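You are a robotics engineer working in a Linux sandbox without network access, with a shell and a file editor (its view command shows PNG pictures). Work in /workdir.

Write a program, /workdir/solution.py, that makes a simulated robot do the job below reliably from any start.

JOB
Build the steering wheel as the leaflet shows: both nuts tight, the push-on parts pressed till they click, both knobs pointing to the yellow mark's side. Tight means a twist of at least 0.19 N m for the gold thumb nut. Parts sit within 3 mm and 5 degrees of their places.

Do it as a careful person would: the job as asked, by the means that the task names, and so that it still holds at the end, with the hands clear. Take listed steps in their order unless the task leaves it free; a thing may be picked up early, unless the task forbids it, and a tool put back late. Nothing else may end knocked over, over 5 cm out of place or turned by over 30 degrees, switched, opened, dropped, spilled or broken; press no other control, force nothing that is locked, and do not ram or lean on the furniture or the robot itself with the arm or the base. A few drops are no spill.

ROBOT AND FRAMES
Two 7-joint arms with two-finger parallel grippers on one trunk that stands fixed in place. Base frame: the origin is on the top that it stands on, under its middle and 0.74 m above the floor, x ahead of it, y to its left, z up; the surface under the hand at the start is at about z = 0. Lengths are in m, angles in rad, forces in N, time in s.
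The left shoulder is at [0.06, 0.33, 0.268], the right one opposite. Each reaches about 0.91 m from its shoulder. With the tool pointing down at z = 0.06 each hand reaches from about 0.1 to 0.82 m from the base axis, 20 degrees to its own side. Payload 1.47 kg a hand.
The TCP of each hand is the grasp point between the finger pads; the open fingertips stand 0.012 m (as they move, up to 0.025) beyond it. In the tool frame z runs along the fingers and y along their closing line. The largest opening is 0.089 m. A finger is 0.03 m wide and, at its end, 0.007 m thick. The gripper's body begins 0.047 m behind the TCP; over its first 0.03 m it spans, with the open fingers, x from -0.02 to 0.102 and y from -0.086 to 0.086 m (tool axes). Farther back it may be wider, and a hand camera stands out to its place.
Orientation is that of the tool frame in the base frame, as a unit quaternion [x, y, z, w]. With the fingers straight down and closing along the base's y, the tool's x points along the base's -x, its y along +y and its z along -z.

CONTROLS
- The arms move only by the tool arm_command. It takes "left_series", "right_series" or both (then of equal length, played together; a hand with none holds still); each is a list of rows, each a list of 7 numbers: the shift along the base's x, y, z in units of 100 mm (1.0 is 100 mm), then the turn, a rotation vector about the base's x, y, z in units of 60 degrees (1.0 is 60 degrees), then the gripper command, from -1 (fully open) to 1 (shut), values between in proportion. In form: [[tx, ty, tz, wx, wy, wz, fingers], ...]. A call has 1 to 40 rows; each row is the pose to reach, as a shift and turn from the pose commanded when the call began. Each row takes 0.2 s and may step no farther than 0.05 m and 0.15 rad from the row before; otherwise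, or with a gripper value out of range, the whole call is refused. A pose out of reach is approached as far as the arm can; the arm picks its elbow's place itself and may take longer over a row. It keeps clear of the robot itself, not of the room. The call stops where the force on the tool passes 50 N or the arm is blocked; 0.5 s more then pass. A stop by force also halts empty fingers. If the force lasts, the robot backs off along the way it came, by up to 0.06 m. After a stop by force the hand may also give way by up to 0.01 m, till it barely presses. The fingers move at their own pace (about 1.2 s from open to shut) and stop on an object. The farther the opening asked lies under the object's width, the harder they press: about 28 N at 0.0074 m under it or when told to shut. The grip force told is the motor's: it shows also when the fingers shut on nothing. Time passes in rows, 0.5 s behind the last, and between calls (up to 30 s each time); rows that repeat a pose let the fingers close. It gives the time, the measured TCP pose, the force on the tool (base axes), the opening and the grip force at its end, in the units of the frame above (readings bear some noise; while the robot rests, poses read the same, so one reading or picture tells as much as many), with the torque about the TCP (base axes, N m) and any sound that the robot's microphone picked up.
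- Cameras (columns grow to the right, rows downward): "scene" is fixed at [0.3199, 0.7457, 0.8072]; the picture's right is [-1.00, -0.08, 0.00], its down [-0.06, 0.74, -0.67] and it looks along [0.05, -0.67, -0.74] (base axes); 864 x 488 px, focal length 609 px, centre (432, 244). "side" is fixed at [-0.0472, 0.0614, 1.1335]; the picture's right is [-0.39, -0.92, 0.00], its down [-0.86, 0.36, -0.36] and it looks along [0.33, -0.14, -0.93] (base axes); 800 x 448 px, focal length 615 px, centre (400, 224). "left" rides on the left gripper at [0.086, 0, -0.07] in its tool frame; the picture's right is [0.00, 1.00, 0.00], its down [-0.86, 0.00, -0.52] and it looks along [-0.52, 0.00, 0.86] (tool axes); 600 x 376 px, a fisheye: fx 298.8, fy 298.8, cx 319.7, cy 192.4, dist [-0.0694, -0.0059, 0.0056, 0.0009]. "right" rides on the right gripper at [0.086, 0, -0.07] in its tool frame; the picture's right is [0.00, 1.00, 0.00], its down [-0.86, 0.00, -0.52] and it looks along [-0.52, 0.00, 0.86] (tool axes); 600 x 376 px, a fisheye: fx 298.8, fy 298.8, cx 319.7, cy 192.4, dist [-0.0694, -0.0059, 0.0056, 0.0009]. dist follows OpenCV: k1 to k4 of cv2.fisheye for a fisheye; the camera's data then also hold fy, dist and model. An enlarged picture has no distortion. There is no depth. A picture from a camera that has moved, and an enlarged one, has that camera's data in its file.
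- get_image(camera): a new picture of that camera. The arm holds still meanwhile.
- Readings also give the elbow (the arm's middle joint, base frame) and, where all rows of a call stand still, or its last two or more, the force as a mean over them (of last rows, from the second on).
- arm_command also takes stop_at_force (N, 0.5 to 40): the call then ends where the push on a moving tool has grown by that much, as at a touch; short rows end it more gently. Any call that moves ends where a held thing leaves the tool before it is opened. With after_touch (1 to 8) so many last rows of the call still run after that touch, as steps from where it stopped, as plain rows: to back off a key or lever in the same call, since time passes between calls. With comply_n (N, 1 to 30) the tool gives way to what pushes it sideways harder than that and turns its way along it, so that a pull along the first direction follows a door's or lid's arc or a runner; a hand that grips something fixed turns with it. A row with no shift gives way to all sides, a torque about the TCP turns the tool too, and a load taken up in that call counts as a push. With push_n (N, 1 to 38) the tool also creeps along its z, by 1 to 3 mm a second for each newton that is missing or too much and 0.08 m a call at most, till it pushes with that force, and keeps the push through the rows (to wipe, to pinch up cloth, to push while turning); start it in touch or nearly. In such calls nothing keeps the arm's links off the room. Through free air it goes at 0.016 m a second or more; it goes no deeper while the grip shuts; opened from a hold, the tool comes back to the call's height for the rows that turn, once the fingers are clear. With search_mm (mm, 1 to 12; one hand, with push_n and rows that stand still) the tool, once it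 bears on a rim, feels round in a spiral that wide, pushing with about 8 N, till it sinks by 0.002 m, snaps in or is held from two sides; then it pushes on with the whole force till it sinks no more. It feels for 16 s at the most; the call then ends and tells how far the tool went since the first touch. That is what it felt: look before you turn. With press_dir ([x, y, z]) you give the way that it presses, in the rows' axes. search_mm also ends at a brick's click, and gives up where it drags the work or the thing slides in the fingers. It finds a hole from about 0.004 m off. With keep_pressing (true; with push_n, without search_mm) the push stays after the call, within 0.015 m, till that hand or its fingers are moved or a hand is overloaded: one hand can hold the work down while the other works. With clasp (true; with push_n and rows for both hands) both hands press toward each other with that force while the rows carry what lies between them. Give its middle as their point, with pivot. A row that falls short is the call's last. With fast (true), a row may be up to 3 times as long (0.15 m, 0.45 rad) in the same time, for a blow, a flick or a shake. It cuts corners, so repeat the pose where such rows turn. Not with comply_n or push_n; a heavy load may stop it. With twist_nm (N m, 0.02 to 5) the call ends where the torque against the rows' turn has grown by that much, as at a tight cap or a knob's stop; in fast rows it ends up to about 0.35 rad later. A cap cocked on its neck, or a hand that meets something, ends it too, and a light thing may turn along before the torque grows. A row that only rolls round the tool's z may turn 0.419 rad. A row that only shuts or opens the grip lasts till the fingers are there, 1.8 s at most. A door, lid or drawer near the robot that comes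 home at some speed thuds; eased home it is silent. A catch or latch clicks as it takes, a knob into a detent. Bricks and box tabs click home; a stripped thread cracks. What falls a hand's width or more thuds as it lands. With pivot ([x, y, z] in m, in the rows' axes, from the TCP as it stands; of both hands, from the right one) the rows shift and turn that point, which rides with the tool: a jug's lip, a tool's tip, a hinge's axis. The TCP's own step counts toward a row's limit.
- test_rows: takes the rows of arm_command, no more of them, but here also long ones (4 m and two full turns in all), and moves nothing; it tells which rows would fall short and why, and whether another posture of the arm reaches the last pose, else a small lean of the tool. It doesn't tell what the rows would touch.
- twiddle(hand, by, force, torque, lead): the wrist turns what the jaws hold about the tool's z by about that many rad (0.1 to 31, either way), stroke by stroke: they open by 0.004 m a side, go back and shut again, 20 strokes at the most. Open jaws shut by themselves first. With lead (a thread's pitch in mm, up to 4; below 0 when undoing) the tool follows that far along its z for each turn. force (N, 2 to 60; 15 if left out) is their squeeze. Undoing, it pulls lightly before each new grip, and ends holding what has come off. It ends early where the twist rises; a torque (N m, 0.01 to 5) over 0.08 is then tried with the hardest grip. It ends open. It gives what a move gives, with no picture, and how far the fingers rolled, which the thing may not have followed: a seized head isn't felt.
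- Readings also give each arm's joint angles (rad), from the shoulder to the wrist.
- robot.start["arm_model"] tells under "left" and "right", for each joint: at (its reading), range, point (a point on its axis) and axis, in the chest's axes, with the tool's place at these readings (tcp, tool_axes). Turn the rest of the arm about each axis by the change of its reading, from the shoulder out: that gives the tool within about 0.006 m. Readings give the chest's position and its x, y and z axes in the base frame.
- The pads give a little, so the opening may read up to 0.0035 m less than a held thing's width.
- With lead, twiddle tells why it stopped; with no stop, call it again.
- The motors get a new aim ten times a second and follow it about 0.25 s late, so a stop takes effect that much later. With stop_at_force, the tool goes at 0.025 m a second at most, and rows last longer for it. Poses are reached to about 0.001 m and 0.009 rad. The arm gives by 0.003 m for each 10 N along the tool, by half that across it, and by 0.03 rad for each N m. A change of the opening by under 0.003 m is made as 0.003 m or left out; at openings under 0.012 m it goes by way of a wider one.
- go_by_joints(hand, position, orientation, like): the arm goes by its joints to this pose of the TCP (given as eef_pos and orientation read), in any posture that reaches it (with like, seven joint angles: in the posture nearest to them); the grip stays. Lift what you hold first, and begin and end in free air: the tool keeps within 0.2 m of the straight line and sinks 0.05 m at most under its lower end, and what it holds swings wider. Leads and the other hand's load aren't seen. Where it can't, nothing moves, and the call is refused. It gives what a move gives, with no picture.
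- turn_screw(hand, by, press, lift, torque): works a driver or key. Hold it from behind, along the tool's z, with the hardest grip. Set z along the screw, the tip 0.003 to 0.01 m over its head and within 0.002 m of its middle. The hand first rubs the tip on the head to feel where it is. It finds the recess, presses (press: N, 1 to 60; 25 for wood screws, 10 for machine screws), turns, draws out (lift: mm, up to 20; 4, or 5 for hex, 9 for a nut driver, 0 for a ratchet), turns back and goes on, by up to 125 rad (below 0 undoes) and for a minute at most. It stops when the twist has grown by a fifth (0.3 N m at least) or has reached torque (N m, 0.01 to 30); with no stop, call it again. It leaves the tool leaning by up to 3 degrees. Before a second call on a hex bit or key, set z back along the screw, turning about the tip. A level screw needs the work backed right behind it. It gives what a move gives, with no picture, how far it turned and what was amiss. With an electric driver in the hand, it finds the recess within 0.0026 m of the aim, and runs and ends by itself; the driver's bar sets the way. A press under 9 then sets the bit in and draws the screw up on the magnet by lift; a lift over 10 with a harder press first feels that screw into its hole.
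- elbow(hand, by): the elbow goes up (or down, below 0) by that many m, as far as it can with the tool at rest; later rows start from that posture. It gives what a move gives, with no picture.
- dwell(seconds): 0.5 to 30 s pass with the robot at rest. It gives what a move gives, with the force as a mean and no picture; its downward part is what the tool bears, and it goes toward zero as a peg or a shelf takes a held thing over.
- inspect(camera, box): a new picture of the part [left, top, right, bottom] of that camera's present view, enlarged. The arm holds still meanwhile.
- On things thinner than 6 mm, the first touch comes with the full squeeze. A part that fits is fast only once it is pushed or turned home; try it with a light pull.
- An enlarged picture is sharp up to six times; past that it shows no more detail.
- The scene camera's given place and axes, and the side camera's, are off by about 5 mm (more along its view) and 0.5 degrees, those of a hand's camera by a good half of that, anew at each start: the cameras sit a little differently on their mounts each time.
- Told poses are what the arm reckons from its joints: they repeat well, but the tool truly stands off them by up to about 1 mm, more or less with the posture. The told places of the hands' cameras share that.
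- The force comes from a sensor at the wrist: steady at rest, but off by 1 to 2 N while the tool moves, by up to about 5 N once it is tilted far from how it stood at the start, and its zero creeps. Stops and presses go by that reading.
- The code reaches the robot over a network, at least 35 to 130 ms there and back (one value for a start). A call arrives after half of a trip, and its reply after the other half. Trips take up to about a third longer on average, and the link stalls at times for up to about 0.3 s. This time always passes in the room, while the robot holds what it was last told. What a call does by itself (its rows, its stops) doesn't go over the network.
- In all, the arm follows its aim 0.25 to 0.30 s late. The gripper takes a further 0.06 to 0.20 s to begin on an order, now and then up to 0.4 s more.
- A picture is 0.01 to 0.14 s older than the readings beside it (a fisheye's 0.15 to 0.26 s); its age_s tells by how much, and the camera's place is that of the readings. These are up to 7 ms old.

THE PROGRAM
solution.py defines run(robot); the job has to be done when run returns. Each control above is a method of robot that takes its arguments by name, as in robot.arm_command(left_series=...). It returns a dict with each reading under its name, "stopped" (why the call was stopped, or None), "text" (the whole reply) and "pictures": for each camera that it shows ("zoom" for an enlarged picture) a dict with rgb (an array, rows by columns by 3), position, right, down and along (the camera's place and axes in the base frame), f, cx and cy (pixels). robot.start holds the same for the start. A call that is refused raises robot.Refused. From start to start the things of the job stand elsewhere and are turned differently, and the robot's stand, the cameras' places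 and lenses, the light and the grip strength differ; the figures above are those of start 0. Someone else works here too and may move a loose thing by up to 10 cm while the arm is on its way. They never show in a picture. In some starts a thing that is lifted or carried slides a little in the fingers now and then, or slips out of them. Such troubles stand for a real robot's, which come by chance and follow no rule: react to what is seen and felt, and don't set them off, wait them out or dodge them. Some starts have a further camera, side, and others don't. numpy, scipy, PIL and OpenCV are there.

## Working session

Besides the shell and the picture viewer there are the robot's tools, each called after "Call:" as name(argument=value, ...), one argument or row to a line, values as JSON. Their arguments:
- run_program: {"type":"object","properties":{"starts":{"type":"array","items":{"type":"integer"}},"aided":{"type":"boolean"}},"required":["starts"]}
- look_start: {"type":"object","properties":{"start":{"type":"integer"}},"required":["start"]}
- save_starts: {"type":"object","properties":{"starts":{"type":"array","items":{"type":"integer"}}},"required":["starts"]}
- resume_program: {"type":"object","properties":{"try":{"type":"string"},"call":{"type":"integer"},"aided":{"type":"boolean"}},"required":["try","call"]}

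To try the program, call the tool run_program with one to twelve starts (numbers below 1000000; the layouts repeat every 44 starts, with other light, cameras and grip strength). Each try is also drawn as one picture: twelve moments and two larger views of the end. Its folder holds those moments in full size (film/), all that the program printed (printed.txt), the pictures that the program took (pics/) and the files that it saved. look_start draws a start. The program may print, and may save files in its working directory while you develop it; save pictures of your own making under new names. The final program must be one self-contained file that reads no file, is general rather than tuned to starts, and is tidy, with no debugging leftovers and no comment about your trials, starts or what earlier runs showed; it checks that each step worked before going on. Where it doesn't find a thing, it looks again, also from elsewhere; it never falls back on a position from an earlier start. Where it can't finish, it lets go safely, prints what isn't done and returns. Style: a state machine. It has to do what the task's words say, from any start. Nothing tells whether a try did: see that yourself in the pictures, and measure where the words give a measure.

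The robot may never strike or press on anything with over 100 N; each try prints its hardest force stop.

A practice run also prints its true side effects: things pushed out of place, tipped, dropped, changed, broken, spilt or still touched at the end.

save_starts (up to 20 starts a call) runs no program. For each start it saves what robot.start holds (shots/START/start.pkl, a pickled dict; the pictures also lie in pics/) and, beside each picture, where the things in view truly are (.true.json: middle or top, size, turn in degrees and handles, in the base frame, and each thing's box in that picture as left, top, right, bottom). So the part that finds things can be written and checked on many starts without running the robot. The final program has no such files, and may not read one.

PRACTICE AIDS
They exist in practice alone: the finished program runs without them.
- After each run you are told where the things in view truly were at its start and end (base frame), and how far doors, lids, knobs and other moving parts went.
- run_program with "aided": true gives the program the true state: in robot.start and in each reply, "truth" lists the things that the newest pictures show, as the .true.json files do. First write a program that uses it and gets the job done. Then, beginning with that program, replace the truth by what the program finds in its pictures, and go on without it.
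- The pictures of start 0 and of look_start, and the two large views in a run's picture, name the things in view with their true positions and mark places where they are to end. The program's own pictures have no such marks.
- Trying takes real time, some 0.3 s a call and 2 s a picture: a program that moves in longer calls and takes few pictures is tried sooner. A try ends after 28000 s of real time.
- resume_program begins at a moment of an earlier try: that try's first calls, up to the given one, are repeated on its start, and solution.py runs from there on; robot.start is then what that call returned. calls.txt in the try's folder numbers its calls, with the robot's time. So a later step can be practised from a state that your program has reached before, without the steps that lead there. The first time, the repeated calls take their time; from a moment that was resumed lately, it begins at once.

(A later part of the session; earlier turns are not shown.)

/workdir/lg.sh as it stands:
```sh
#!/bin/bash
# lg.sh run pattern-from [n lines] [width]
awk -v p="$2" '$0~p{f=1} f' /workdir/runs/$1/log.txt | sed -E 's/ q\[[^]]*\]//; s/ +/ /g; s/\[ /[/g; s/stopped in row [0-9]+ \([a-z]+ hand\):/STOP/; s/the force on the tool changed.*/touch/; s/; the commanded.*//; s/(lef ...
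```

```bash
cd /workdir && ./lg.sh 030_start25 "== CHOOSE face" 90 200
```

```text
== CHOOSE face plate (0, 0) t413 real 1194
== PLAN thumb nut (66, -40) t413 real 1194
 plan left cost 1.0 turn 2.617993877991494 open 39 from [-0.5 0. ] to [338.7 -35.7 100.9] [60.1 -0. ] 0.2s
== APPROACH thumb nut (66, -40) t413 real 1195
 277 t416 go_b0 r [461.8 -362.8 322.3] y103.9 l3.5 g50.0 F[-0.4 0. 0.5] 
 278 t419 go_b0 r [184.8 -545.9 480.5] y120.1 l-0.0 g50.0 F[-0.1 -0.2 0.7] 
 279 t421 go_b0 l [428.7 344.8 307.7] y119.5 l-0.0 g50.0 F[-0.1 -0.3 0. ] 
 280 t423 go_b0 l [275. 20.7 122.1] y-0.5 l0.0 g50.0 F[0. -0.2 0.2] 
 recognise #282 sh1.00 su0.99 ev79 thumb nut [276.5 23.4 7.5] y-1.6 t0.0 ERR [-0.5 -0.6 -0.5] y-76.6 T0
 283 t426 a1 l [275.4 21. 122.2] y-0.5 l0.0 g39.3 F[-0.1 -0.2 0. ] 
 284 t427 a2 l [276.7 23.1 67. ] y-0.5 l0.0 g39.3 F[0. -0.1 0. ] 
 recognise #286 sh1.00 su1.00 ev80 thumb nut [276.5 23.7 7.5] y0.9 t0.0 ERR [-0.5 -0.3 -0.5] y-74.1 T0
== GRASP thumb nut (66, -40) t428 real 1228
 288 t429 a1 l [276.1 23.9 57.9] y-0.5 l0.0 g39.3 F[-0.1 -0.2 0.1] 
 289 t431 a7 l [276.7 24.2 31.6] y-0.5 l0.0 g39.3 F[-0.1 -0.2 0.1] {'sf': 5}
 290 t433 a1 l [276.7 24.2 31.6] y-0.5 l0.0 g22.5 F[-0.1 -0.3 0.2] 
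 291 t434 a2 l [276.6 24. 52. ] y-0.3 l0.0 g22.5 F[0.1 -0.4 0. ] 
== CARRY thumb nut (66, -40) t434 real 1241
 293 t437 a14 l [338.7 -36.4 118.5] y60.1 l-0.0 g22.5 F[0. -0.2 0.1] 
== ALIGN thumb nut (66, -40) t437 real 1254
 settle #295 sh0.48 su0.45 ev-48 face plate [374.1 19.2 76.3] y-90.2 t0.2 ERR [-2.9 -10.8 2.3] y-0.2 T0
 in_fingers #295 sh0.86 su0.79 ev43 thumb nut [339. -36.6 91.7] y60.4 t0.0 ERR [0. -0.6 -3.3] y-74.6 T0
 296 t440 a2 l [333.4 -47.1 121.7] y59.5 l-0.0 g22.5 F[0. -0.2 -0.1] 
 settle #298 sh0.41 su0.48 ev-18 face plate [373.5 17.4 76.8] y-90.2 t0.2 ERR [-3.5 -12.6 2.8] y-0.2 T0
 in_fingers #298 sh0.85 su0.80 ev44 thumb nut [334.2 -47.4 94.4] y60.7 t0.0 ERR [0.2 -0.4 -3.6] y-73.3 T0
 299 t442 a1 l [333.3 -47.6 121.6] y58.4 l-0.0 g22.5 F[0.1 -0.3 -0.2] 
== INSERT thumb nut (66, -40) t442 real 1273
 300 t445 a13 l [333. -48. 102.5] y58.6 l-0.0 g22.5 F[0. -0.3 0.3] {'sf': 3} STOP touch
== FASTEN thumb nut (66, -40) t445 real 1285
 keys ['stopped', 'text', 'clock', 'chest position', 'chest axes', 'fingers rolled', 'strokes', 'truth', 'pictures']
 301 t475 twid0 l [332.6 -48.3 100.1] y148.5 l0.1 g0.0 F[0. -0.4 0. ] fingers rolled: 4.712 strokes: 3 stopped: the grip shut on nothing
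 302 t477 a1 l [332.6 -48.2 100.1] y148.5 l0.1 g27.9 F[0. -0.3 0. ] 
 303 t477 a1 l [331.9 -47.5 130.3] y148.5 l0.1 g27.9 F[-0.2 -0.2 0. ] 
 304 t478 a1 l [332.3 -47.5 139.5] y148.5 l0.1 g27.9 F[-0.1 -0.2 -0.1] 
== CHECK thumb nut (66, -40) t478 real 1388
 305 t480 a1 l [332.4 -47.7 139.8] y148.5 l0.1 g50.0 F[0. -0.2 0. ] 
 settle #307 sh0.31 su0.92 ev327 face plate [379.3 29.5 74. ] y-90.3 t0.1 ERR [2.3 -1.5 -0. ] y-0.3 T0
 settle #307 sh1.00 su0.06 ev-71 thumb nut [342.8 -40.9 76.2] y59.7 t0.0 ERR [-0.2 22.1 29.2] y-130.3 T132
== FIND thumb nut (66, -40) t481 real 1395
 settle #308 sh0.00 su0.00 ev0 leaflet [664.7 26.6 132.7] y-88.3 t55.0 ERR [5.7 -120.4 -0.3] y-0.3 T0
 hue fails thumb nut
 hue fails thumb nut
 hue fails thumb nut
 hue fails thumb nut
 hue fails thumb nut
 hue fails thumb nut
 hue fails thumb nut
 hue fails thumb nut
 hue fails thumb nut
 hue fails thumb nut
 hue fails thumb nut
 hue fails thumb nut
 hue fails thumb nut
 hue fails thumb nut
 hue fails thumb nut
 hue fails thumb nut
 hue fails thumb nut
 hue fails thumb nut
 hue fails thumb nut
 hue fails thumb nut
 hue fails thumb nut
 hue fails thumb nut
 hue fails thumb nut
 hue fails thumb nut
 hue fails thumb nut
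 hue fails thumb nut
 hue fails thumb nut
 hue fails thumb nut
 hue fails thumb nut
 hue fails thumb nut
 hue fails thumb nut
 hue fails thumb nut
 hue fails thumb nut
 hue fails thumb nut
 hue fails thumb nut
 hue fails thumb nut
 hue fails thumb nut
 hue fails thumb nut
 hue fails thumb nut
 hue fails thumb nut
 hue fails thumb nut
 hue fails thumb nut
 hue fails thumb nut
 hue fails thumb nut
 hue fails thumb nut
 hue fails thumb nut
 hue fails thumb nut
 hue fails thumb nut
 hue fails thumb nut
 hue fails thumb nut
```

```bash
cd /workdir && cat rp.py ih.py | head -80; cat src/30_vision.py
```

```text
from dev import *
import time
MOD={k.name:k.model for k in KINDS}; MOD.update(wheel=WHEEL,leaflet=LEAFLET,stand=STAND); KN={k.name:k for k in KINDS}
def recs(run):
    out=[]; f=open(f'runs/{run}/fits/all.pkl','rb')
    while True:
        try: r=pickle.load(f); r['run']=run; out.append(r)
        except EOFError: return out
def un(x):
    if isinstance(x,tuple): return Body(MOD[x[0]],x[1]) if x[0] else None
    if isinstance(x,list): return [y for y in map(un,x) if y is not None]
    return KN[x] if isinstance(x,str) else x
def rview(r):
    p=dict(r['cam'],rgb=cv2.imread(f"runs/{r['run']}/fits/{r['call']:04d}.png")[...,::-1])
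    return View(p,r['eye']-np.array(p['position']),[Body(hand_model(r['gap']),r['tool'])],r['hue'])
def redo(r): return getattr(S,r['fn'])(rview(r),*un(r['args']))
def others(r):
    a=un(r['args']); return next((x for x in a if isinstance(x,list)),[])
if __name__=='__main__':
    out=[]
    for a in sys.argv[1:]:
        run,calls=a.split(':'); R=recs(run)
        for c in map(int,calls.split(',')):
            rs=[r for r in R if r['call']==c and r['result'][0]]
            if not rs: out.append(cv2.resize(cv2.imread(glob.glob(f'runs/{run}/pics/{c:03d}_*.png')[0]),(600,600))); continue
            v=rview(rs[0]); out.append(cv2.resize(draw(v,[un(r['result']) for r in rs],others(rs[-1]),1,text=f"{run} {c} {rs[0]['state']}"),(600,600)))
    mont('v/a.png',out,min(3,len(out)))
from rp import *
out=[]
for a in sys.argv[1:]:
    run,calls=a.split(':'); R=recs(run)
    for c in map(int,calls.split(',')):
        r=[r for r in R if r['call']==c][-1]; b=un(r['result'])
        v=rview(r); im=draw(v,[b],[],2,text=None); c0=v.project(b.middle)*2; rr=int((b.model.span+.004)*v.scale(b.middle)*2)
        im=cv2.resize(cv2.getRectSubPix(im,(2*rr,2*rr),(float(c0[0]),float(c0[1]))),(450,450)); cv2.putText(im,f"{run} {c}",(4,16),0,0.5,(0,255,255),1,cv2.LINE_AA); out.append(im)
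mont('v/a.png',out,4)
# ---------------------------------------------------------------- vision

# How the inside of an outline differs from its surroundings, as weights on the logarithms of red, green and blue.
LOOKS = {
    'light': (1, 1, 1), 'dark': (-1, -1, -1), 'any': (0, 0, 0), 'grey': (7, -7, 0), 'paper': (6, -4, 0),
    'carbon': (2, -4, -1), 'red': (3, -1.5, -1.5), 'orange': (3, -1, -2), 'yellow': (2, 1, -3),
    'green': (-2.5, 5, -2.5), 'plain': (2.5, -5, 2.5), 'blue': (-3, -1, 4), 'purple': (1, -4, 3),
    'on orange': (-3, 1, 2), 'on purple': (-1, 4, -3),
}


def logs(rgb):
    return np.log(np.maximum(rgb, 0) + 12)


def sample(image, pixels):
    flat = pixels.reshape(-1, pixels.shape[-2], 2).astype(np.float32)
    values = cv2.remap(image, flat, None, cv2.INTER_LINEAR, borderMode=cv2.BORDER_REPLICATE)
    return values.reshape(pixels.shape[:-1] + image.shape[2:])


class View:
    """A picture with its camera. Blockers are bodies known to stand in the line of sight."""

    def __init__(self, picture, shift=0.0, blockers=(), table_hue=None):
        u, _, v = np.linalg.svd(np.array([picture['right'], picture['down'], picture['along']], float))
        self.axes, self.eye = u @ v, np.array(picture['position'], float) + shift
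        self.focal = np.array([picture['f'], picture.get('fy', picture['f'])])
        self.middle = np.array([picture['cx'], picture['cy']]) - 0.5
        self.bend = picture['dist'] if picture.get('model') == 'fisheye' else None
        self.rgb = cv2.GaussianBlur(np.asarray(picture['rgb'], np.float32), (0, 0), 0.8)
        self.size = np.array(self.rgb.shape[1::-1])
        self.blockers, self.table_hue = list(blockers), table_hue
        self.soft = {}

    def carried(self, motion):
        """The same camera after a rigid motion, to foresee what it would show."""
        other = copy.copy(self)
        other.eye, other.axes = apply(motion, self.eye), self.axes @ motion[:3, :3].T
        other.blockers = [body.at(motion @ body.pose) for body in self.blockers]
        return other

    def softened(self, width):
        if width not in self.soft:
            self.soft[width] = logs(cv2.GaussianBlur(self.rgb, (0, 0), width / 3))
        return self.soft[width]

    def project(self, points):
        local = (points - self.eye) @ self.axes.T
        if self.bend is None:
            return self.middle + self.focal * local[..., :2] / np.maximum(local[..., 2:], 1e-3)
        off_axis = np.hypot(local[..., :1], local[..., 1:2]) + 1e-9
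        angle = np.arctan2(off_axis, local[..., 2:])
        bent = angle * np.polyval([*self.bend[::-1], 1], np.minimum(angle, 1.3) ** 2)
        return self.middle + self.focal * local[..., :2] * bent / off_axis

    def shows(self, pixels, border=4):
        inside = ((pixels > border) & (pixels < self.size - border - 1)).all(-1)
        return inside if self.bend is None else inside & (norm((pixels - self.middle) / self.focal) < 0.96)

    def scale(self, point):
        """Pixels per metre at the point."""
        reach = point - self.eye
        return self.focal[0] / max(norm(reach) if self.bend is not None else reach @ self.axes[2], 0.02)

    def silhouette(self, bodies, margin=0.0):
        """A mask of the pixels that the blockers and the given bodies cover, widened by the margin."""
        mask = np.zeros(self.size[::-1], np.uint8)
        for body in [*self.blockers, *bodies]:
            for solid in body.model.solids:
                corners = apply(body.pose, solid.corners)
                if ((corners - self.eye) @ self.axes[2]).min() > 0.01 and (solid.look or body in self.blockers):
                    halfway = (corners[:, None] + corners[::max(len(corners) // 8, 1)]).reshape(-1, 3) / 2
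                    hull = cv2.convexHull(np.int32(self.project(np.vstack([corners, halfway]))))
                    cv2.fillConvexPoly(mask, hull, 1)
                    cv2.polylines(mask, [hull], True, 1, int(2 * margin * self.scale(corners[0])) + 2)
        return mask

    def hidden(self, points, bodies=()):
        """Which of the points lie behind or inside a blocker or one of the given bodies."""
        covered = np.zeros(len(points), bool)
        for body in [*self.blockers, *bodies]:
            covered |= body.cuts(self.eye, points).any(1)
        return covered


@dataclass
class Edges:
    points: np.ndarray
    normals: np.ndarray
    looks: np.ndarray
    weights: np.ndarray
    share: float


def outline(view, body, others=(), spacing=5.0, most=120):
    """Points on the outlines of the body's solids that the view should show, with their outward normals in it."""
    eye = apply(inverse(body.pose), view.eye)
    scale = view.scale(body.middle)
    rows = [np.zeros((0, 11))]
    for index, solid in enumerate(body.model.solids):
        sight = eye - solid.centre
        if solid.look is None or (solid.facing and solid.facing * sight[2] < 0.2 * norm(sight)):
            continue
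        corners = apply(body.pose, solid.corners)
        pixels = view.project(corners)
        start = cv2.convexHull(pixels.astype(np.float32), returnPoints=False)[:, 0]
        end = np.roll(start, -1)
        lengths = norm(pixels[end] - pixels[start]) + 1e-6
        run = np.cumsum(lengths)
        count = int(np.clip(run[-1] / spacing, 8, most))
        along = (np.arange(count) + 0.5) * run[-1] / count
        side = np.searchsorted(run, along)
        share = 1 - (run[side] - along) / lengths[side]
        direction = corners[end[side]] - corners[start[side]]
        extra = [*LOOKS[solid.look], solid.weight * run[-1] / count / scale, index]
        rows.append(np.hstack([corners[start[side]] + share[:, None] * direction, direction, np.tile(extra, (count, 1))]))
    rows = np.vstack(rows)
    points, pixels = rows[:, :3], view.project(rows[:, :3])
    tangents = view.project(points + 1e-3 * rows[:, 3:6]) - pixels
    normals = tangents[:, ::-1] * (1, -1) / (norm(tangents)[:, None] + 1e-12)
    free = ~(body.cuts(view.eye, points) & (rows[:, 10:] != np.arange(len(body.model.bulk)))).any(1)
    seen = free & view.shows(pixels) & ~view.hidden(points, others)
    share = rows[seen, 9].sum() / max(rows[free, 9].sum(), 1e-9)
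    return Edges(points[seen], normals[seen], rows[seen, 6:9], rows[seen, 9], share)


def contrast(drop, looks):
    """How well a step in the logarithms of the colour, from outside to inside, is of the expected kind."""
    return np.where(looks.any(-1), (drop * looks).sum(-1), 2 * norm(drop) - 0.1)


def scan(view, body, reach, step, yaws, others=()):
    """The best pose of the body on a level grid of shifts and turns, with its score."""
    offsets = np.arange(-round(reach / step), round(reach / step) + 1) * step
    shifts = np.array([(x, y, 0) for x in offsets for y in offsets if np.hypot(x, y) <= reach + step / 2])
    width = max(0.8 * step * view.scale(body.middle), 1.5)
    image = view.softened(round(width))
    best = (-np.inf, body.pose)
    for yaw in yaws:
        turned = body.moved(turn=Z * yaw)
        edges = outline(view, turned, others, max(2 * width, 4), 40)
        if len(edges.points) < 5:
            continue
        pixels = view.project(edges.points + shifts[:, None])
        drop = sample(image, pixels - width * edges.normals) - sample(image, pixels + width * edges.normals)
        scores = (np.tanh(contrast(drop, edges.looks)) * view.shows(pixels)) @ edges.weights
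        if scores.max() > best[0]:
            best = (scores.max(), moved(turned.pose, shifts[scores.argmax()]))
    return body.at(best[1])


def trace(view, edges, reach):
    """For each outline point the offset in pixels of the likeliest edge along its normal, and that edge's contrast."""
    steps = np.arange(-np.ceil(reach) - 2.5, np.ceil(reach) + 2.6, 0.5)
    colours = sample(view.rgb, view.project(edges.points)[:, None] + steps[:, None] * edges.normals[:, None])
    levels = logs(colours)
    kind = contrast(levels[:, :-8] - levels[:, 8:], edges.looks[:, None])[:, 1:-1]
    sharp = norm(colours[:, 2:-6] - colours[:, 6:-2])
    before, here, after = sharp[:, :-2], sharp[:, 1:-1], sharp[:, 2:]
    steps = steps[5:-5]
    merit = np.tanh(np.maximum(kind, 0) / 1.5) * ((here >= before) & (here > after)) * np.exp(-(steps / reach) ** 2 / 2)
    pick = np.arange(len(merit)), merit.argmax(1)
    fraction = (before - after)[pick] / np.minimum(2 * (before - 2 * here + after)[pick], -1e-6)
    return steps[pick[1]] + 0.5 * np.clip(fraction, -0.5, 0.5), np.where(merit[pick] > 0, kind[pick], 0)


@dataclass
class Match:
    """A body laid over a picture: the share of its outline in sight, and how much of that the picture bears out."""
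    body: 'Body'
    share: float = 0.0
    support: float = 0.0
    evidence: float = 0.0

    def holds(self, support=0.6, share=0.4):
        return self.support >= support and self.share >= share


def foremost(matches):
    """The best of the matches; a later one has to be clearly better to take the place of an earlier one."""
    return functools.reduce(lambda old, new: new if new.evidence > old.evidence + 0.1 * abs(old.evidence) else old, matches)


def fit(view, body, spread, reach, others=(), axes=np.eye(3)):
    """Draws the body's outline onto the picture's edges. Spread: the doubt in its shift and turn along these axes."""
    doubt, change = np.maximum(spread, 1e-6), np.zeros(6)
    scale = view.scale(body.middle)
    finest = max(0.7 * MM * scale, 1.6)
    for radius in np.geomspace(max(reach * scale, finest), finest, 5).tolist() + [finest]:
        edges = outline(view, body, others)
        if len(edges.points) < 8:
            return Match(body)
        offsets, strengths = trace(view, edges, radius)
        pixels, levers = view.project(edges.points), edges.points - body.middle
        slopes = np.stack([((view.project(edges.points + 1e-4 * axis) - pixels) * edges.normals).sum(1) / 1e-4
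                           for axis in np.eye(3)], 1)
        slopes = np.hstack([slopes @ axes, np.cross(levers, slopes) @ axes])
        trust = np.clip(strengths - 0.2, 0, 1) * edges.weights / (3 * MM) / (radius / 3) ** 2
        update = np.zeros(6)
        for softness in (1.0, 0.6, 0.35, 0.35):
            weights = trust / (1 + ((offsets - slopes @ update) / (softness * radius)) ** 2) ** 2
            update = np.linalg.solve(slopes.T * weights @ slopes + np.diag(doubt ** -2),
                                     slopes.T @ (weights * offsets) - change / doubt ** 2)
        change += update
        body = body.moved(axes @ update[:3], axes @ update[3:])
    borne = np.clip(strengths / 0.3 - 0.7, 0, 1) * np.clip(2 - 2.5 * abs(offsets - slopes @ update) / finest, 0, 1)
    return Match(body, edges.share, borne @ edges.weights / edges.weights.sum(), (2 * borne - 1) @ edges.weights)
```

```bash
cd /workdir && cat src/40_finding.py; cat src/25_parts.py src/28_kinds.py
```

```text
# ---------------------------------------------------------------- finding things

CELL = 2.5 * MM
FLOOR = np.stack([*np.meshgrid(np.arange(-0.15, 0.95, CELL), np.arange(-0.9, 0.9, CELL), indexing='ij')], -1)
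FIRMLY_HELD = np.array([1.2 * MM, 0.5 * MM, 1 * MM, 0.2 * DEG, 0.3 * DEG, 4 * DEG])     # doubts along the tool's axes
LOOSELY_HELD = FIRMLY_HELD * (2, 1, 2, 2, 12, 1)
TINT_WEIGHTS = np.array([0.3, 1, 1], np.float32)


def doubts(level, height, tilt, turn):
    """A spread for fit, from mm and degrees."""
    return np.array([level * MM, level * MM, height * MM, tilt * DEG, tilt * DEG, turn * DEG])


def tints(rgb):
    red, green, blue = np.moveaxis(logs(rgb), -1, 0)
    return np.stack([(red + green + blue) / 3, red - green, blue - green], -1)


def blur(cells, width):
    """A Gaussian blur over a plan of the table; a wide one is done on a coarser grid."""
    cells, shrink = cells.astype(np.float32), max(int(width / CELL / 3), 1)
    small = cv2.resize(cells, None, fx=1 / shrink, fy=1 / shrink, interpolation=cv2.INTER_AREA)
    return cv2.resize(cv2.GaussianBlur(small, (0, 0), width / CELL / shrink), cells.shape[1::-1])


class Plan:
    """A wide picture laid flat at a height: where it shows bare table, and how the rest differs from that."""

    def __init__(self, view, height=6 * MM, covered=()):
        self.view, self.points = view, np.dstack([FLOOR, np.full(FLOOR.shape[:2], height)])
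        self.pixels = view.project(self.points)
        sight = self.points - view.eye
        self.seen = view.shows(self.pixels) & (norm(sight[..., :2]) < -1.3 * sight[..., 2])
        self.seen &= sample(view.silhouette(covered, 1 * MM), self.pixels) == 0
        tint = tints(sample(view.rgb, self.pixels))
        smooth = blur(tint, 3 * MM)
        if view.table_hue is None:
            central = self.seen & (abs(FLOOR - (0.3, 0)) < (0.22, 0.55)).all(-1)
        else:
            central = self.seen & (norm(smooth[..., 1:] - view.table_hue) < 0.15)
        if central.sum() < 500:
            raise Blocked
        typical, shading = np.median(smooth[central], 0), np.zeros(2)
        for tolerance in (0.12, 0.08, 0.07, 0.06):
            darker = np.clip(smooth[..., :1] - typical[0], -1, 0.2)
            self.bare = self.seen & (norm(smooth[..., 1:] - typical[1:] - darker * shading) < tolerance)
            values = smooth[self.bare & central]
            typical, spread = np.median(values, 0), np.cov(values.T)
            shading = spread[0, 1:] / spread[0, 0]
        self.table_hue = typical[1:]
        self.bare = cv2.morphologyEx(self.bare.astype(np.uint8), cv2.MORPH_OPEN, np.ones((5, 5))) > 0
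        self.nearness = blur(self.bare, 50 * MM)
        self.tint = tint - blur(tint * self.bare[..., None], 50 * MM) / (self.nearness[..., None] + 1e-4)

    def leads(self, tint, blob, span, known=(), count=3):
        """The middles of the patches most like a thing of this tint and size, with their scores."""
        usable = self.seen & ~self.bare & (self.nearness > 0.1)
        usable &= sample(self.view.silhouette(known, 3 * MM), self.pixels) == 0
        key, shade = np.float32(tint) * TINT_WEIGHTS, blur(self.tint, min(0.25 * blob, 6 * MM))[usable] * TINT_WEIGHTS
        along = shade @ key / (key @ key)
        across = norm(shade - along[:, None] * key) / norm(key)
        like = np.zeros(usable.shape)
        like[usable] = np.clip(np.minimum(along, 2.5 - along).clip(None, 1) - across, 0, 1)
        score = (blur(like, 0.6 * blob) - blur(like, 1.8 * blob))[usable]
        points, like, found = self.points[usable], like[usable] + 1e-6, []
        while len(found) < count and score.max(initial=0) > 0.08:
            peak = middle = points[score.argmax()]
            for _ in range(4):
                near = norm(points - middle) < span
                middle = like[near] @ points[near] / like[near].sum()
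            found.append((score.max(), middle))
            score[(norm(points - middle) < span + blob / 2) | (norm(points - peak) < blob)] = 0
        return found


def hue_fits(view, kind, body):
    """Whether the picture has the kind's colour where the body lies."""
    inside = (view.silhouette([body]) > view.silhouette(()))
    if not inside.any():
        return False
    hue, wanted = np.median(tints(view.rgb[inside])[:, 1:], 0) - view.table_hue, np.array(kind.tint[1:])
    strength = np.clip(hue @ wanted / (wanted @ wanted), 0.45, 1.6)
    return norm(hue - strength * wanted) < max(0.2, 0.1 + 0.22 * strength * norm(wanted))


def settle(view, body, reach, turn, others, spread, axes=np.eye(3)):
    """The best match of a body that lies within reach and within a turn of where it is believed to lie."""
    step = max(body.model.span / 16, 1.5 * MM, 1.5 / view.scale(body.middle), reach / 14)
    count = int(turn * body.model.span / step / 1.3)
    body = scan(view, body, reach, step, np.linspace(-turn, turn, 2 * count + 1) if count else [0], others)
    flips = (0, HALF) if turn >= HALF else (0,)
    return max((fit(view, body.moved(turn=Z * flip), spread, 1.3 * step, others, axes) for flip in flips),
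               key=lambda match: match.evidence)


def locate(view, body, reach, turn, others):
    """The same for a body that rests at a known height, which tells its distance better than its apparent size."""
    match = settle(view, body, reach, turn, others, doubts(8, 2, 0.1, 8))
    sight = match.body.middle - view.eye
    return replace(match, body=match.body.moved(sight * (body.middle - match.body.middle)[2] / sight[2]))


def in_fingers(view, held, axes):
    """The best match of a held body, which may have slid along the fingers or tilted between them."""
    slid = foremost(fit(view, held.moved(axes @ (across, 0, along) * MM), FIRMLY_HELD, 2 * MM, axes=axes)
                    for along in (0, 3, 6, 9, 12) for across in (0, -2.5, 2.5))
    tilted = foremost(fit(view, slid.body.moved(turn=axes[:, 1] * tilt * DEG), LOOSELY_HELD, 3 * MM, axes=axes)
                      for tilt in (0, -5, 5, -11, 11))
    return tilted if tilted.support > slid.support + 0.15 else slid


def end_face(view, body, height):
    """Points on an end of a cap or knob, in its own frame, and their tints in the picture."""
    grid = np.mgrid[-7:7.1:0.2, -7:7.1:0.2].reshape(2, -1).T * MM
    grid = grid[norm(grid) < 7 * MM]
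    points = apply(body.pose, np.c_[grid, np.full(len(grid), height)])
    return grid, tints(sample(view.rgb, view.project(points)[None])[0])


def pointing(view, knob):
    """The knob turned as the long axis of the stripe on its top shows; as it is, if no stripe is seen."""
    grid, shades = end_face(view, knob, knob.model.high[2])
    difference = norm(shades[:, 1:] - np.median(shades[:, 1:], 0))
    stripe = np.clip(difference / np.percentile(difference, 96) * 3 - 1, 0, 1)
    spreads, axes = np.linalg.eigh(np.cov(grid.T, aweights=stripe))
    if spreads[1] < 4 * spreads[0]:
        return knob
    return knob.moved(turn=knob.pose[:3, 2] * (heading(axes[:, 1] * np.sign(stripe @ grid @ axes[:, 1])) - np.pi / 2))


def right_way_round(view, kind, match):
    """The outline of a cap or knob hardly tells its ends apart, but only its foot has a dark bore."""
    body = match.body
    sight = unit(apply(inverse(body.pose), view.eye) - body.model.middle)
    if kind.pinch.closing is not None or kind.fastening != 'press' or abs(sight[2]) < 0.35:
        return match
    grid, shades = end_face(view, body, body.model.high[2] * (sight[2] > 0))
    bored = np.percentile(shades[norm(grid) < 4.5 * MM, 0], 20) < np.median(shades[norm(grid) > 5.5 * MM, 0]) - 0.22
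    body = body.moved(turn=body.pose[:3, 0] * HALF * (bored == (sight[2] > 0)))
    return replace(match, body=pointing(view, body) if kind.pointer and body.tilt < 40 * DEG else body)


def turned_like(kind, body, other):
    """The body turned about its own axis, as far as that makes no difference, to stand most like the other."""
    turning = body.pose[:3, :3].T @ other.pose[:3, :3]
    turn = np.arctan2(turning[1, 0] - turning[0, 1], turning[0, 0] + turning[1, 1])
    if kind.period and not (kind.pointer and body.tilt > 40 * DEG):
        turn = round(turn / kind.period) * kind.period
    return body.moved(turn=body.pose[:3, 2] * turn)


def has_heading(kind, body):
    """Whether a turn about the upright changes how the part looks."""
    return kind.period > 0 or abs(body.pose[2, 2]) < 0.9


def leans(body):
    """Whether the body lies neither flat nor on a side."""
    return 0.1 < abs(body.pose[2, 2]) < 0.99


def rests(view, kind, place, reach, others):
    """The best matches of the kind near the place, one for each way it can rest there."""
    bodies = [Body(kind.model, kind.model.resting(rot(rest), place)) for rest in kind.rests]
    return [locate(view, body, reach, HALF * has_heading(kind, body), others) for body in bodies]


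def landed(view, match, supports):
    """A small part shifted along the line of sight, as far as its apparent size allows, to where it comes to bear on
    something. The match is void if the part stays in the air, or sinks into the table."""
    body = match.body
    supports = [other for other in supports if other.distance(body.middle) < body.model.span + 0.03]
    skin = apply(body.pose, body.model.skin)
    shifts = np.outer(np.linspace(-0.03, 0.03, 25), body.middle - view.eye)
    gaps = np.array([min([(skin + shift)[:, 2].min(), *[other.distance(skin + shift).min() for other in supports]])
                     for shift in shifts])
    if gaps.min() > 0.4 * body.model.span or (skin + shifts[0])[:, 2].min() < -3 * MM:
        return Match(body)
    first = (gaps < -0.5 * MM).argmax()
    return replace(match, body=body.moved(shifts[first - 1])) if first and body.model.span < 0.05 else match


def mistaken(view, body, known):
    """Whether the body only stands in for a known thing, or a feature of one, that has its colour and about its size."""
    look, span = body.model.solids[0].look, body.model.span
    alike = [apply(other.pose, solid.centre) for other in known for solid in other.model.solids
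             if solid.look == look and 0.4 < norm(solid.half) / span < 2]
    sight = unit(body.middle - view.eye)
    return any(norm(np.cross(point - view.eye, sight)) < 0.6 * span for point in alike)


def askew(view, matches, supports):
    """The best match, near those given, of a body that may lie tilted and at a height that isn't known."""
    tilts = [np.zeros(3), *[rot(Z * bearing) @ X * 20 * DEG for bearing in np.arange(0, FULL, 60 * DEG)]]
    reach = 2 * MM + 0.12 * matches[0].body.model.span
    level = foremost(fit(view, match.body, doubts(6, 12, 0.1, 10), reach) for match in matches)
    tilted = max((fit(view, match.body.moved(turn=tilt), doubts(6, 12, 15, 10), reach) for match in matches for tilt in tilts),
                 key=lambda match: match.evidence)
    return landed(view, tilted if tilted.support > level.support + 0.12 else level, supports)


def recognise(view, kind, place, reach, others, believed=None):
    """The best match of the kind near the place. Where it isn't plainly flat on the table, it may lie on other things."""
    raised = place[2] > 3 * MM
    hiders = [] if raised else others
    matches = [locate(view, believed, reach, 12 * DEG * has_heading(kind, believed), hiders)] if believed else []
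    matches += rests(view, kind, place, reach, hiders)
    flat = foremost(matches)
    other = flat if flat.support > 0.75 and not raised else askew(view, matches, others)
    return right_way_round(view, kind, other if raised or other.support > flat.support + 0.2 else flat)


# The wheel's own frame: x to the right, y toward the yellow mark, z up from the table. Parts stand on z = 0.
PLATE_EDGE = [(0, 74.1), (60, 74), (90, 73.4), (110.4, 71.8), (117.5, 70.7), (122.8, 68.9), (127.2, 65.4), (130, 60.6),
              (132.5, 49.4), (134.7, 22), (134.9, 0), (134.4, -25), (132.8, -45), (130.3, -59), (127.7, -64.2),
              (123.4, -67.4), (112.2, -69.1), (102, -68.8)]
STUDS = [(-66, -40), (66, -40)]
PINS = [(x, y) for x in (-118, 118) for y in (-35, 35)]
STEMS = [(-35, -33), (35, -33), (-58, 36), (-58, 0), (58, 36), (58, 0)]
CHIPS = [(-54, 14, 12, 8), (54, 20, 6, 14), (52, -8, 10, 5), (-28, -28, 10, 6), (0, -30, 14, 14), (30, -32, 8, 12)]
LAMPS = ['green', 'green', 'yellow', 'red', 'yellow', 'green', 'green']
BORED = dict(facing=-1, weight=2)

WHEEL = Model(
    Solid('carbon', [(side * x, y, z) for x, y in PLATE_EDGE for side in (-1, 1) for z in (43, 46)], 12),
    block(None, 0, -66, 196, 10, 40, 48), block(None, 0, 0, 250, 120, 0, 42),
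    mark('yellow', 0, 65, 20, 12, 46.2, weight=4),
    mark('light', 0, 0, 162, 112, 66, 4, weight=0.3), mark('dark', 0, 0, 156, 106, 66, 1, weight=0.3),
    *[block(None, x, 0, 3, 112, 46, 66) for x in (-79.5, 79.5)],
    *[block(None, 0, y, 162, 3, 46, 66) for y in (-54.5, 54.5)],
    *[drum('yellow', x, y, 5.5, 48, 50, weight=2) for x in (-66, 66) for y in (-40, 40)],
    *[drum(None, x, y, 3, 50, 75) for x, y in STUDS], *[drum(None, x, y, 3, 46, 52.9) for x, y in PINS],
    *[spot('light', x, y, 3, 53, weight=2) for x, y in PINS])
BOARD = Model(
    block('green', 0, 0, 150, 100, 0, 2, 2),
    block('plain', 0, 4, 35.8, 11.8, 2, 12, bevel=0.4, weight=2), block('plain', 0, 44, 19.7, 4.8, 2, 10, bevel=0.4, weight=2),
    *[block('plain', *chip, 2, 3.5, weight=1.5) for chip in CHIPS],
    *[spot('any', x, y, 3.6, 0, **BORED) for x, y in STUDS])
FACE = Model(
    block('any', 0, 0, 162, 112, 0, 3, 5), drum('dark', 0, -33, 13, 3, 15, bevel=1),
    *[drum('dark', x, y, 10.5, 3, 5) for x, y in STEMS],
    *[drum('light', x, y, 4, 5, 11, bevel=1, weight=0.5) for x, y in STEMS],
    *[mark('any', 0, y, length, width, z, facing=facing, weight=0.5)
      for y, length, width in ((12, 60, 44), (44, 58, 13)) for z, facing in ((3, 1), (0, -1))])
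DISPLAY = Model(
    block('dark', 0, 0, 58, 42, 0, 20, 1, 0.6), mark('light', 0, 0, 52.3, 34.2, 20.1),
    mark('dark', 0, 11.6, 47, 5.6, 20.1), mark('dark', 0, -3.7, 10.2, 20.7, 20.1))
BAR = Model(
    block('grey', 0, 0, 56, 11, 0, 20, 1.5, 0.5), mark('dark', 0, 0, 20.6, 5.6, 0, facing=-1),
    *[spot(colour, 7.5 * (k - 3), 0, 2.5, 20.3) for k, colour in enumerate(LAMPS)])
NUT = Model(
    drum('yellow', 0, 0, 12, 4.5, 15, bevel=1.3), drum('yellow', 0, 0, 7.5, 0, 4.5),
    spot('dark', 0, 0, 4, 14.5), spot('dark', 0, 0, 3.35, 0.3, **BORED))
GRIP = Model(
    Solid('red', np.vstack([ring(0, 0, width, length, z, 0.44 * width) for z, width, length in
                            ((0, 26.9, 114.8), (6, 29, 117.2), (12, 28.6, 116.4), (17, 27.6, 113.8), (20, 22.1, 108))]), 12),
    *[spot('dark', 0, y, 3.3, 0, **BORED) for y in (-35, 35)])
LEAFLET = Model(mark('paper', 0, 162, 420, 324, 0), block(None, 0, 162, 426, 332, -170, 0))
LEAFLET_SLOPE = 55 * DEG
STAND = Model(
    *[drum(None, 60, y, 68, 0, 330) for y in (-330, 330)], *[block(None, 0, y, 70, 60, 0, 90) for y in (-330, 330)],
    drum(None, 0, 0, 52, 0, 85), block(None, -30, 0, 206, 66, 80, 115), block(None, -130, 0, 200, 70, 110, 900))


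def cap_model(colour):
    return Model(drum(colour, 0, 0, 9.5, 0, 13, bevel=1.4))


def knob_model(colour):
    return Model(drum(colour, 0, 0, 10.3, 0, 18, bevel=2.2), mark(f'on {colour}', 0, 4.25, 2.4, 8.5, 18.1, weight=2))


def fingertip(gap):
    """How far the fingertips stand beyond the TCP at this opening."""
    return np.interp(gap / MM, [0, 15, 30, 40, 55, 70, 80, 88.8], [23.8, 24.4, 24.4, 23.9, 21.5, 18.2, 15.1, 11.6]) * MM


def hand_model(gap):
    """The gripper in its tool frame. Only the fingers have a look."""
    return opened_hand(round(gap / MM / 2, 1))


@functools.lru_cache(maxsize=None)
def opened_hand(inner):
    tip = fingertip(2 * inner * MM) / MM
    elbow = 57 + 0.68 * inner
    solids = [block(None, 3, 0, 52, 104, -85, -45), block(None, 0, 0, 76, 104, -190, -85, 30),
              block(None, 73, 0, 74, 28, -125, -62), block(None, -46, 0, 26, 90, -122, -78)]
    for side in (-1, 1):
        solids += [block('dark', 0, side * (inner + 3.5), 29.6, 7, tip - 37, tip - 0.3),
                   block('dark', 0, side * (inner + 10.5), 15, 7, tip - 45, tip - 8.7),
                   block(None, 0, side * (inner + 11), 30, 16, tip - 52, tip - 37.5),
                   block(None, 0, side * (inner + 21), 30, 32, -80, tip - 54),
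                   block(None, 0, side * (inner + 37 + elbow) / 2, 22, elbow - inner - 37, -80, tip - 61),
                   block(None, 0, side * (inner + 25), 14, 16, tip - 54, tip - 45)]
    return Model(*solids)


# ---------------------------------------------------------------- the parts and the leaflet's steps

@dataclass(frozen=True)
class Pinch:
    """The feature that the fingers take, in mm and in the part's own frame."""
    middle: tuple
    width: float
    patch: tuple                # how far its faces reach from the middle: along the pads, and upward
    tips: tuple                 # heights for the fingertips while the part is set in, the best first
    closing: float = None       # the heading of the closing line; None on a round part
    ledge: float = 0.0          # the fingers stay this far above the part's foot


@dataclass(frozen=True, eq=False)
class Kind:
    name: str
    model: Model
    tint: tuple                 # brightness, red and blue against the table, as logarithms
    blob: float                 # about half its breadth in mm
    rests: tuple                # the turns from upright that it can lie in
    period: float               # the turn after which it fits its seat again; 0 for any
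    pinch: Pinch
    seats: tuple                # its places on the wheel in mm
    foot: float                 # the height of its foot in mm when it is home,
    rim: float                  # and when it stands on its seat's rim instead
    fastening: str
    pointer: bool = False       # whether it is round, and only a stripe tells how it is turned


UPRIGHT = (np.zeros(3),)
ROUND_RESTS = (*UPRIGHT, X * np.pi / 2, X * np.pi)
BOX_RESTS = (*ROUND_RESTS, X * -np.pi / 2)
FULL, HALF = 2 * np.pi, np.pi


def cap_kind(colour, tint, seat):
    return Kind(f'{colour} cap', cap_model(colour), tint, 10, ROUND_RESTS, 0,
                Pinch((0, 0, 6), 19, (0, 5.5), (3.5, 5.5)), (seat,), 71, 77, 'press')


def knob_kind(colour, tint, seat):
    return Kind(f'{colour} knob', knob_model(colour), tint, 11, ROUND_RESTS, FULL,
                Pinch((0, 0, 8), 20, (0, 7.5), (4.5, 7)), (seat,), 71, 77, 'press', pointer=True)


KINDS = [
    Kind('circuit board', BOARD, (-0.71, -0.39, -0.37), 50, UPRIGHT, FULL,
         Pinch((0, 4, 7), 11.9, (17, 4.5), (3.5,), np.pi / 2, 2), ((0, 0),), 50, 75, 'lay'),
    Kind('light bar', BAR, (-0.19, 0.18, 0.04), 12, BOX_RESTS, HALF,
         Pinch((0, 0, 10), 56, (5, 9.5), (7, 10, 13.5), 0), ((0, 44),), 52, 60, 'press'),
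    Kind('display', DISPLAY, (-0.5, 0.12, -0.05), 24, (*BOX_RESTS, Y * np.pi / 2, Y * -np.pi / 2), FULL,
         Pinch((0, 0, 10), 58, (20, 9.5), (7, 10, 12.5), 0), ((0, 12),), 52, 62, 'press'),
    Kind('face plate', FACE, (-0.1, 0.14, 0.01), 56, UPRIGHT, FULL,
         Pinch((0, -33, 9), 26, (0, 5.5), (4.5, 7.5), np.pi / 2, 3), ((0, 0),), 66, 75, 'lay'),
    Kind('thumb nut', NUT, (-0.3, 0.38, -0.73), 12, ROUND_RESTS, 0,
         Pinch((0, 0, 9.5), 23.2, (0, 4.5), (7.5,)), tuple(STUDS), 69, 75, 'screw'),
    knob_kind('orange', (-0.22, 0.66, -0.5), (-35, -33)),
    knob_kind('purple', (-0.27, 0.46, 0.54), (35, -33)),
    cap_kind('red', (-0.55, 1.19, -0.04), (-58, 36)),
    cap_kind('yellow', (0.0, 0.33, -0.95), (-58, 0)),
    cap_kind('green', (-0.48, -0.32, -0.42), (58, 36)),
    cap_kind('blue', (-0.4, -0.18, 0.49), (58, 0)),
    Kind('hand grip', GRIP, (-0.79, 1.18, -0.03), 18, (*UPRIGHT, Y * np.pi / 2, Y * np.pi), HALF,
         Pinch((0, 0, 9), 28.5, (45, 7), (4, 7), 0), ((-118, 0), (118, 0)), 46, 54, 'press'),
]
BOARD_KIND, FACE_KIND = KINDS[0], KINDS[3]
```

```bash
cd /workdir && python3 rp.py 030_start25:295,298,307 && grep -n "settle" runs/030_start25/log.txt | sed -n 1,25p | cut -c1-170
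```

```text
6:      settle #7 sh1.00 su0.74 ev551 wheel [378.7  28.2  44. ] y-90.0 t0.0 ERR [-2.3 -1.8  0. ] y-0.0 T0
8:      settle #7 sh0.67 su0.73 ev453 leaflet [657.7 144.  132.7] y-88.1 t55.0 ERR [-1.3 -3.  -0.3] y-0.1 T0
42:      settle #25 sh0.67 su0.73 ev454 leaflet [657.7 144.  132.7] y-88.1 t55.0 ERR [-1.3 -3.  -0.3] y-0.1 T0
43:      settle #26 sh0.72 su0.56 ev130 leaflet [657.2 145.  132.7] y-88.0 t55.0 ERR [-1.8 -2.  -0.3] y0.0 T0
51:      settle #32 sh0.39 su0.12 ev-441 leaflet [ 675.7 -137.2  132.7] y-81.0 t55.0
75:      settle #51 sh0.41 su0.72 ev299 wheel [380.8  30.9  44.9] y-90.1 t0.3 ERR [-0.2  0.9  0.9] y-0.1 T0
78:      settle #54 sh0.43 su0.65 ev220 wheel [380.6  30.9  45. ] y-90.1 t0.2 ERR [-0.4  0.9  1. ] y-0.1 T0
89:      settle #62 sh0.58 su0.84 ev654 wheel [380.8  30.7  44.6] y-90.1 t0.1 ERR [-0.2  0.7  0.6] y-0.1 T0
90:      settle #62 sh0.89 su0.90 ev781 circuit board [378.5  30.3  55.4] y-90.0 t0.1 ERR [ 1.5  0.3 -0.6] y0.0 T0
151:      settle #121 sh0.55 su0.56 ev76 circuit board [378.2  31.6  56.4] y-89.9 t0.2 ERR [1.2 1.6 0.4] y0.1 T0
161:      settle #128 sh0.63 su0.68 ev248 circuit board [378.3  31.6  56. ] y-89.8 t0.2 ERR [ 1.3  1.6 -0. ] y0.2 T0
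162:      settle #128 sh1.00 su0.71 ev105 light bar [422.3  32.   62.7] y90.2 t0.8 ERR [ 0.3  2.  -0.3] y0.2 T0
172:      settle #137 sh0.61 su0.68 ev240 circuit board [378.   31.3  56.2] y-89.9 t0.1 ERR [1.  2.3 0.2] y0.1 T0
173:      settle #137 sh1.00 su0.71 ev105 light bar [421.9  31.2  61.6] y90.2 t0.7 ERR [ 0.9  2.2 -0.4] y0.2 T0
217:      settle #176 sh0.00 su0.00 ev0 leaflet [650.9  31.7 132.7] y-89.9 t55.0 ERR [  -8.1 -115.3   -0.3] y-1.9 T0
277:      settle #233 sh0.26 su0.80 ev175 circuit board [377.3  29.2  56.4] y-90.1 t0.0 ERR [0.3 0.2 0.4] y-0.1 T0
287:      settle #240 sh0.45 su0.84 ev350 circuit board [378.4  29.3  56.3] y-90.1 t0.0 ERR [ 1.4 -0.7  0.3] y-0.1 T0
288:      settle #240 sh1.00 su0.83 ev368 display [389.6  29.4  62.8] y-90.3 t0.1 ERR [ 0.6 -0.6 -0.2] y-0.3 T0
299:      settle #250 sh0.49 su0.83 ev368 circuit board [378.8  29.7  56.5] y-90.1 t0.0 ERR [ 1.8 -0.3  0.5] y-0.1 T0
300:      settle #250 sh1.00 su0.84 ev373 display [390.4  29.6  61.6] y-90.3 t0.1 ERR [ 1.4 -0.4 -0.4] y-0.3 T0
320:      settle #268 sh0.37 su0.91 ev489 wheel [380.7  30.2  44.4] y-89.8 t0.1 ERR [-0.3  0.2  0.4] y0.2 T0
331:      settle #276 sh0.62 su0.85 ev715 wheel [380.5  30.1  44.5] y-89.9 t0.4 ERR [-0.5  0.1  0.5] y0.1 T0
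332:      settle #276 sh0.94 su0.96 ev1051 face plate [378.2  30.2  73.7] y-89.9 t0.5 ERR [ 1.2  0.2 -0.3] y0.1 T0
353:      settle #295 sh0.48 su0.45 ev-48 face plate [374.1  19.2  76.3] y-90.2 t0.2 ERR [ -2.9 -10.8   2.3] y-0.2 T0
356:      settle #298 sh0.41 su0.48 ev-18 face plate [373.5  17.4  76.8] y-90.2 t0.2 ERR [ -3.5 -12.6   2.8] y-0.2 T0
```

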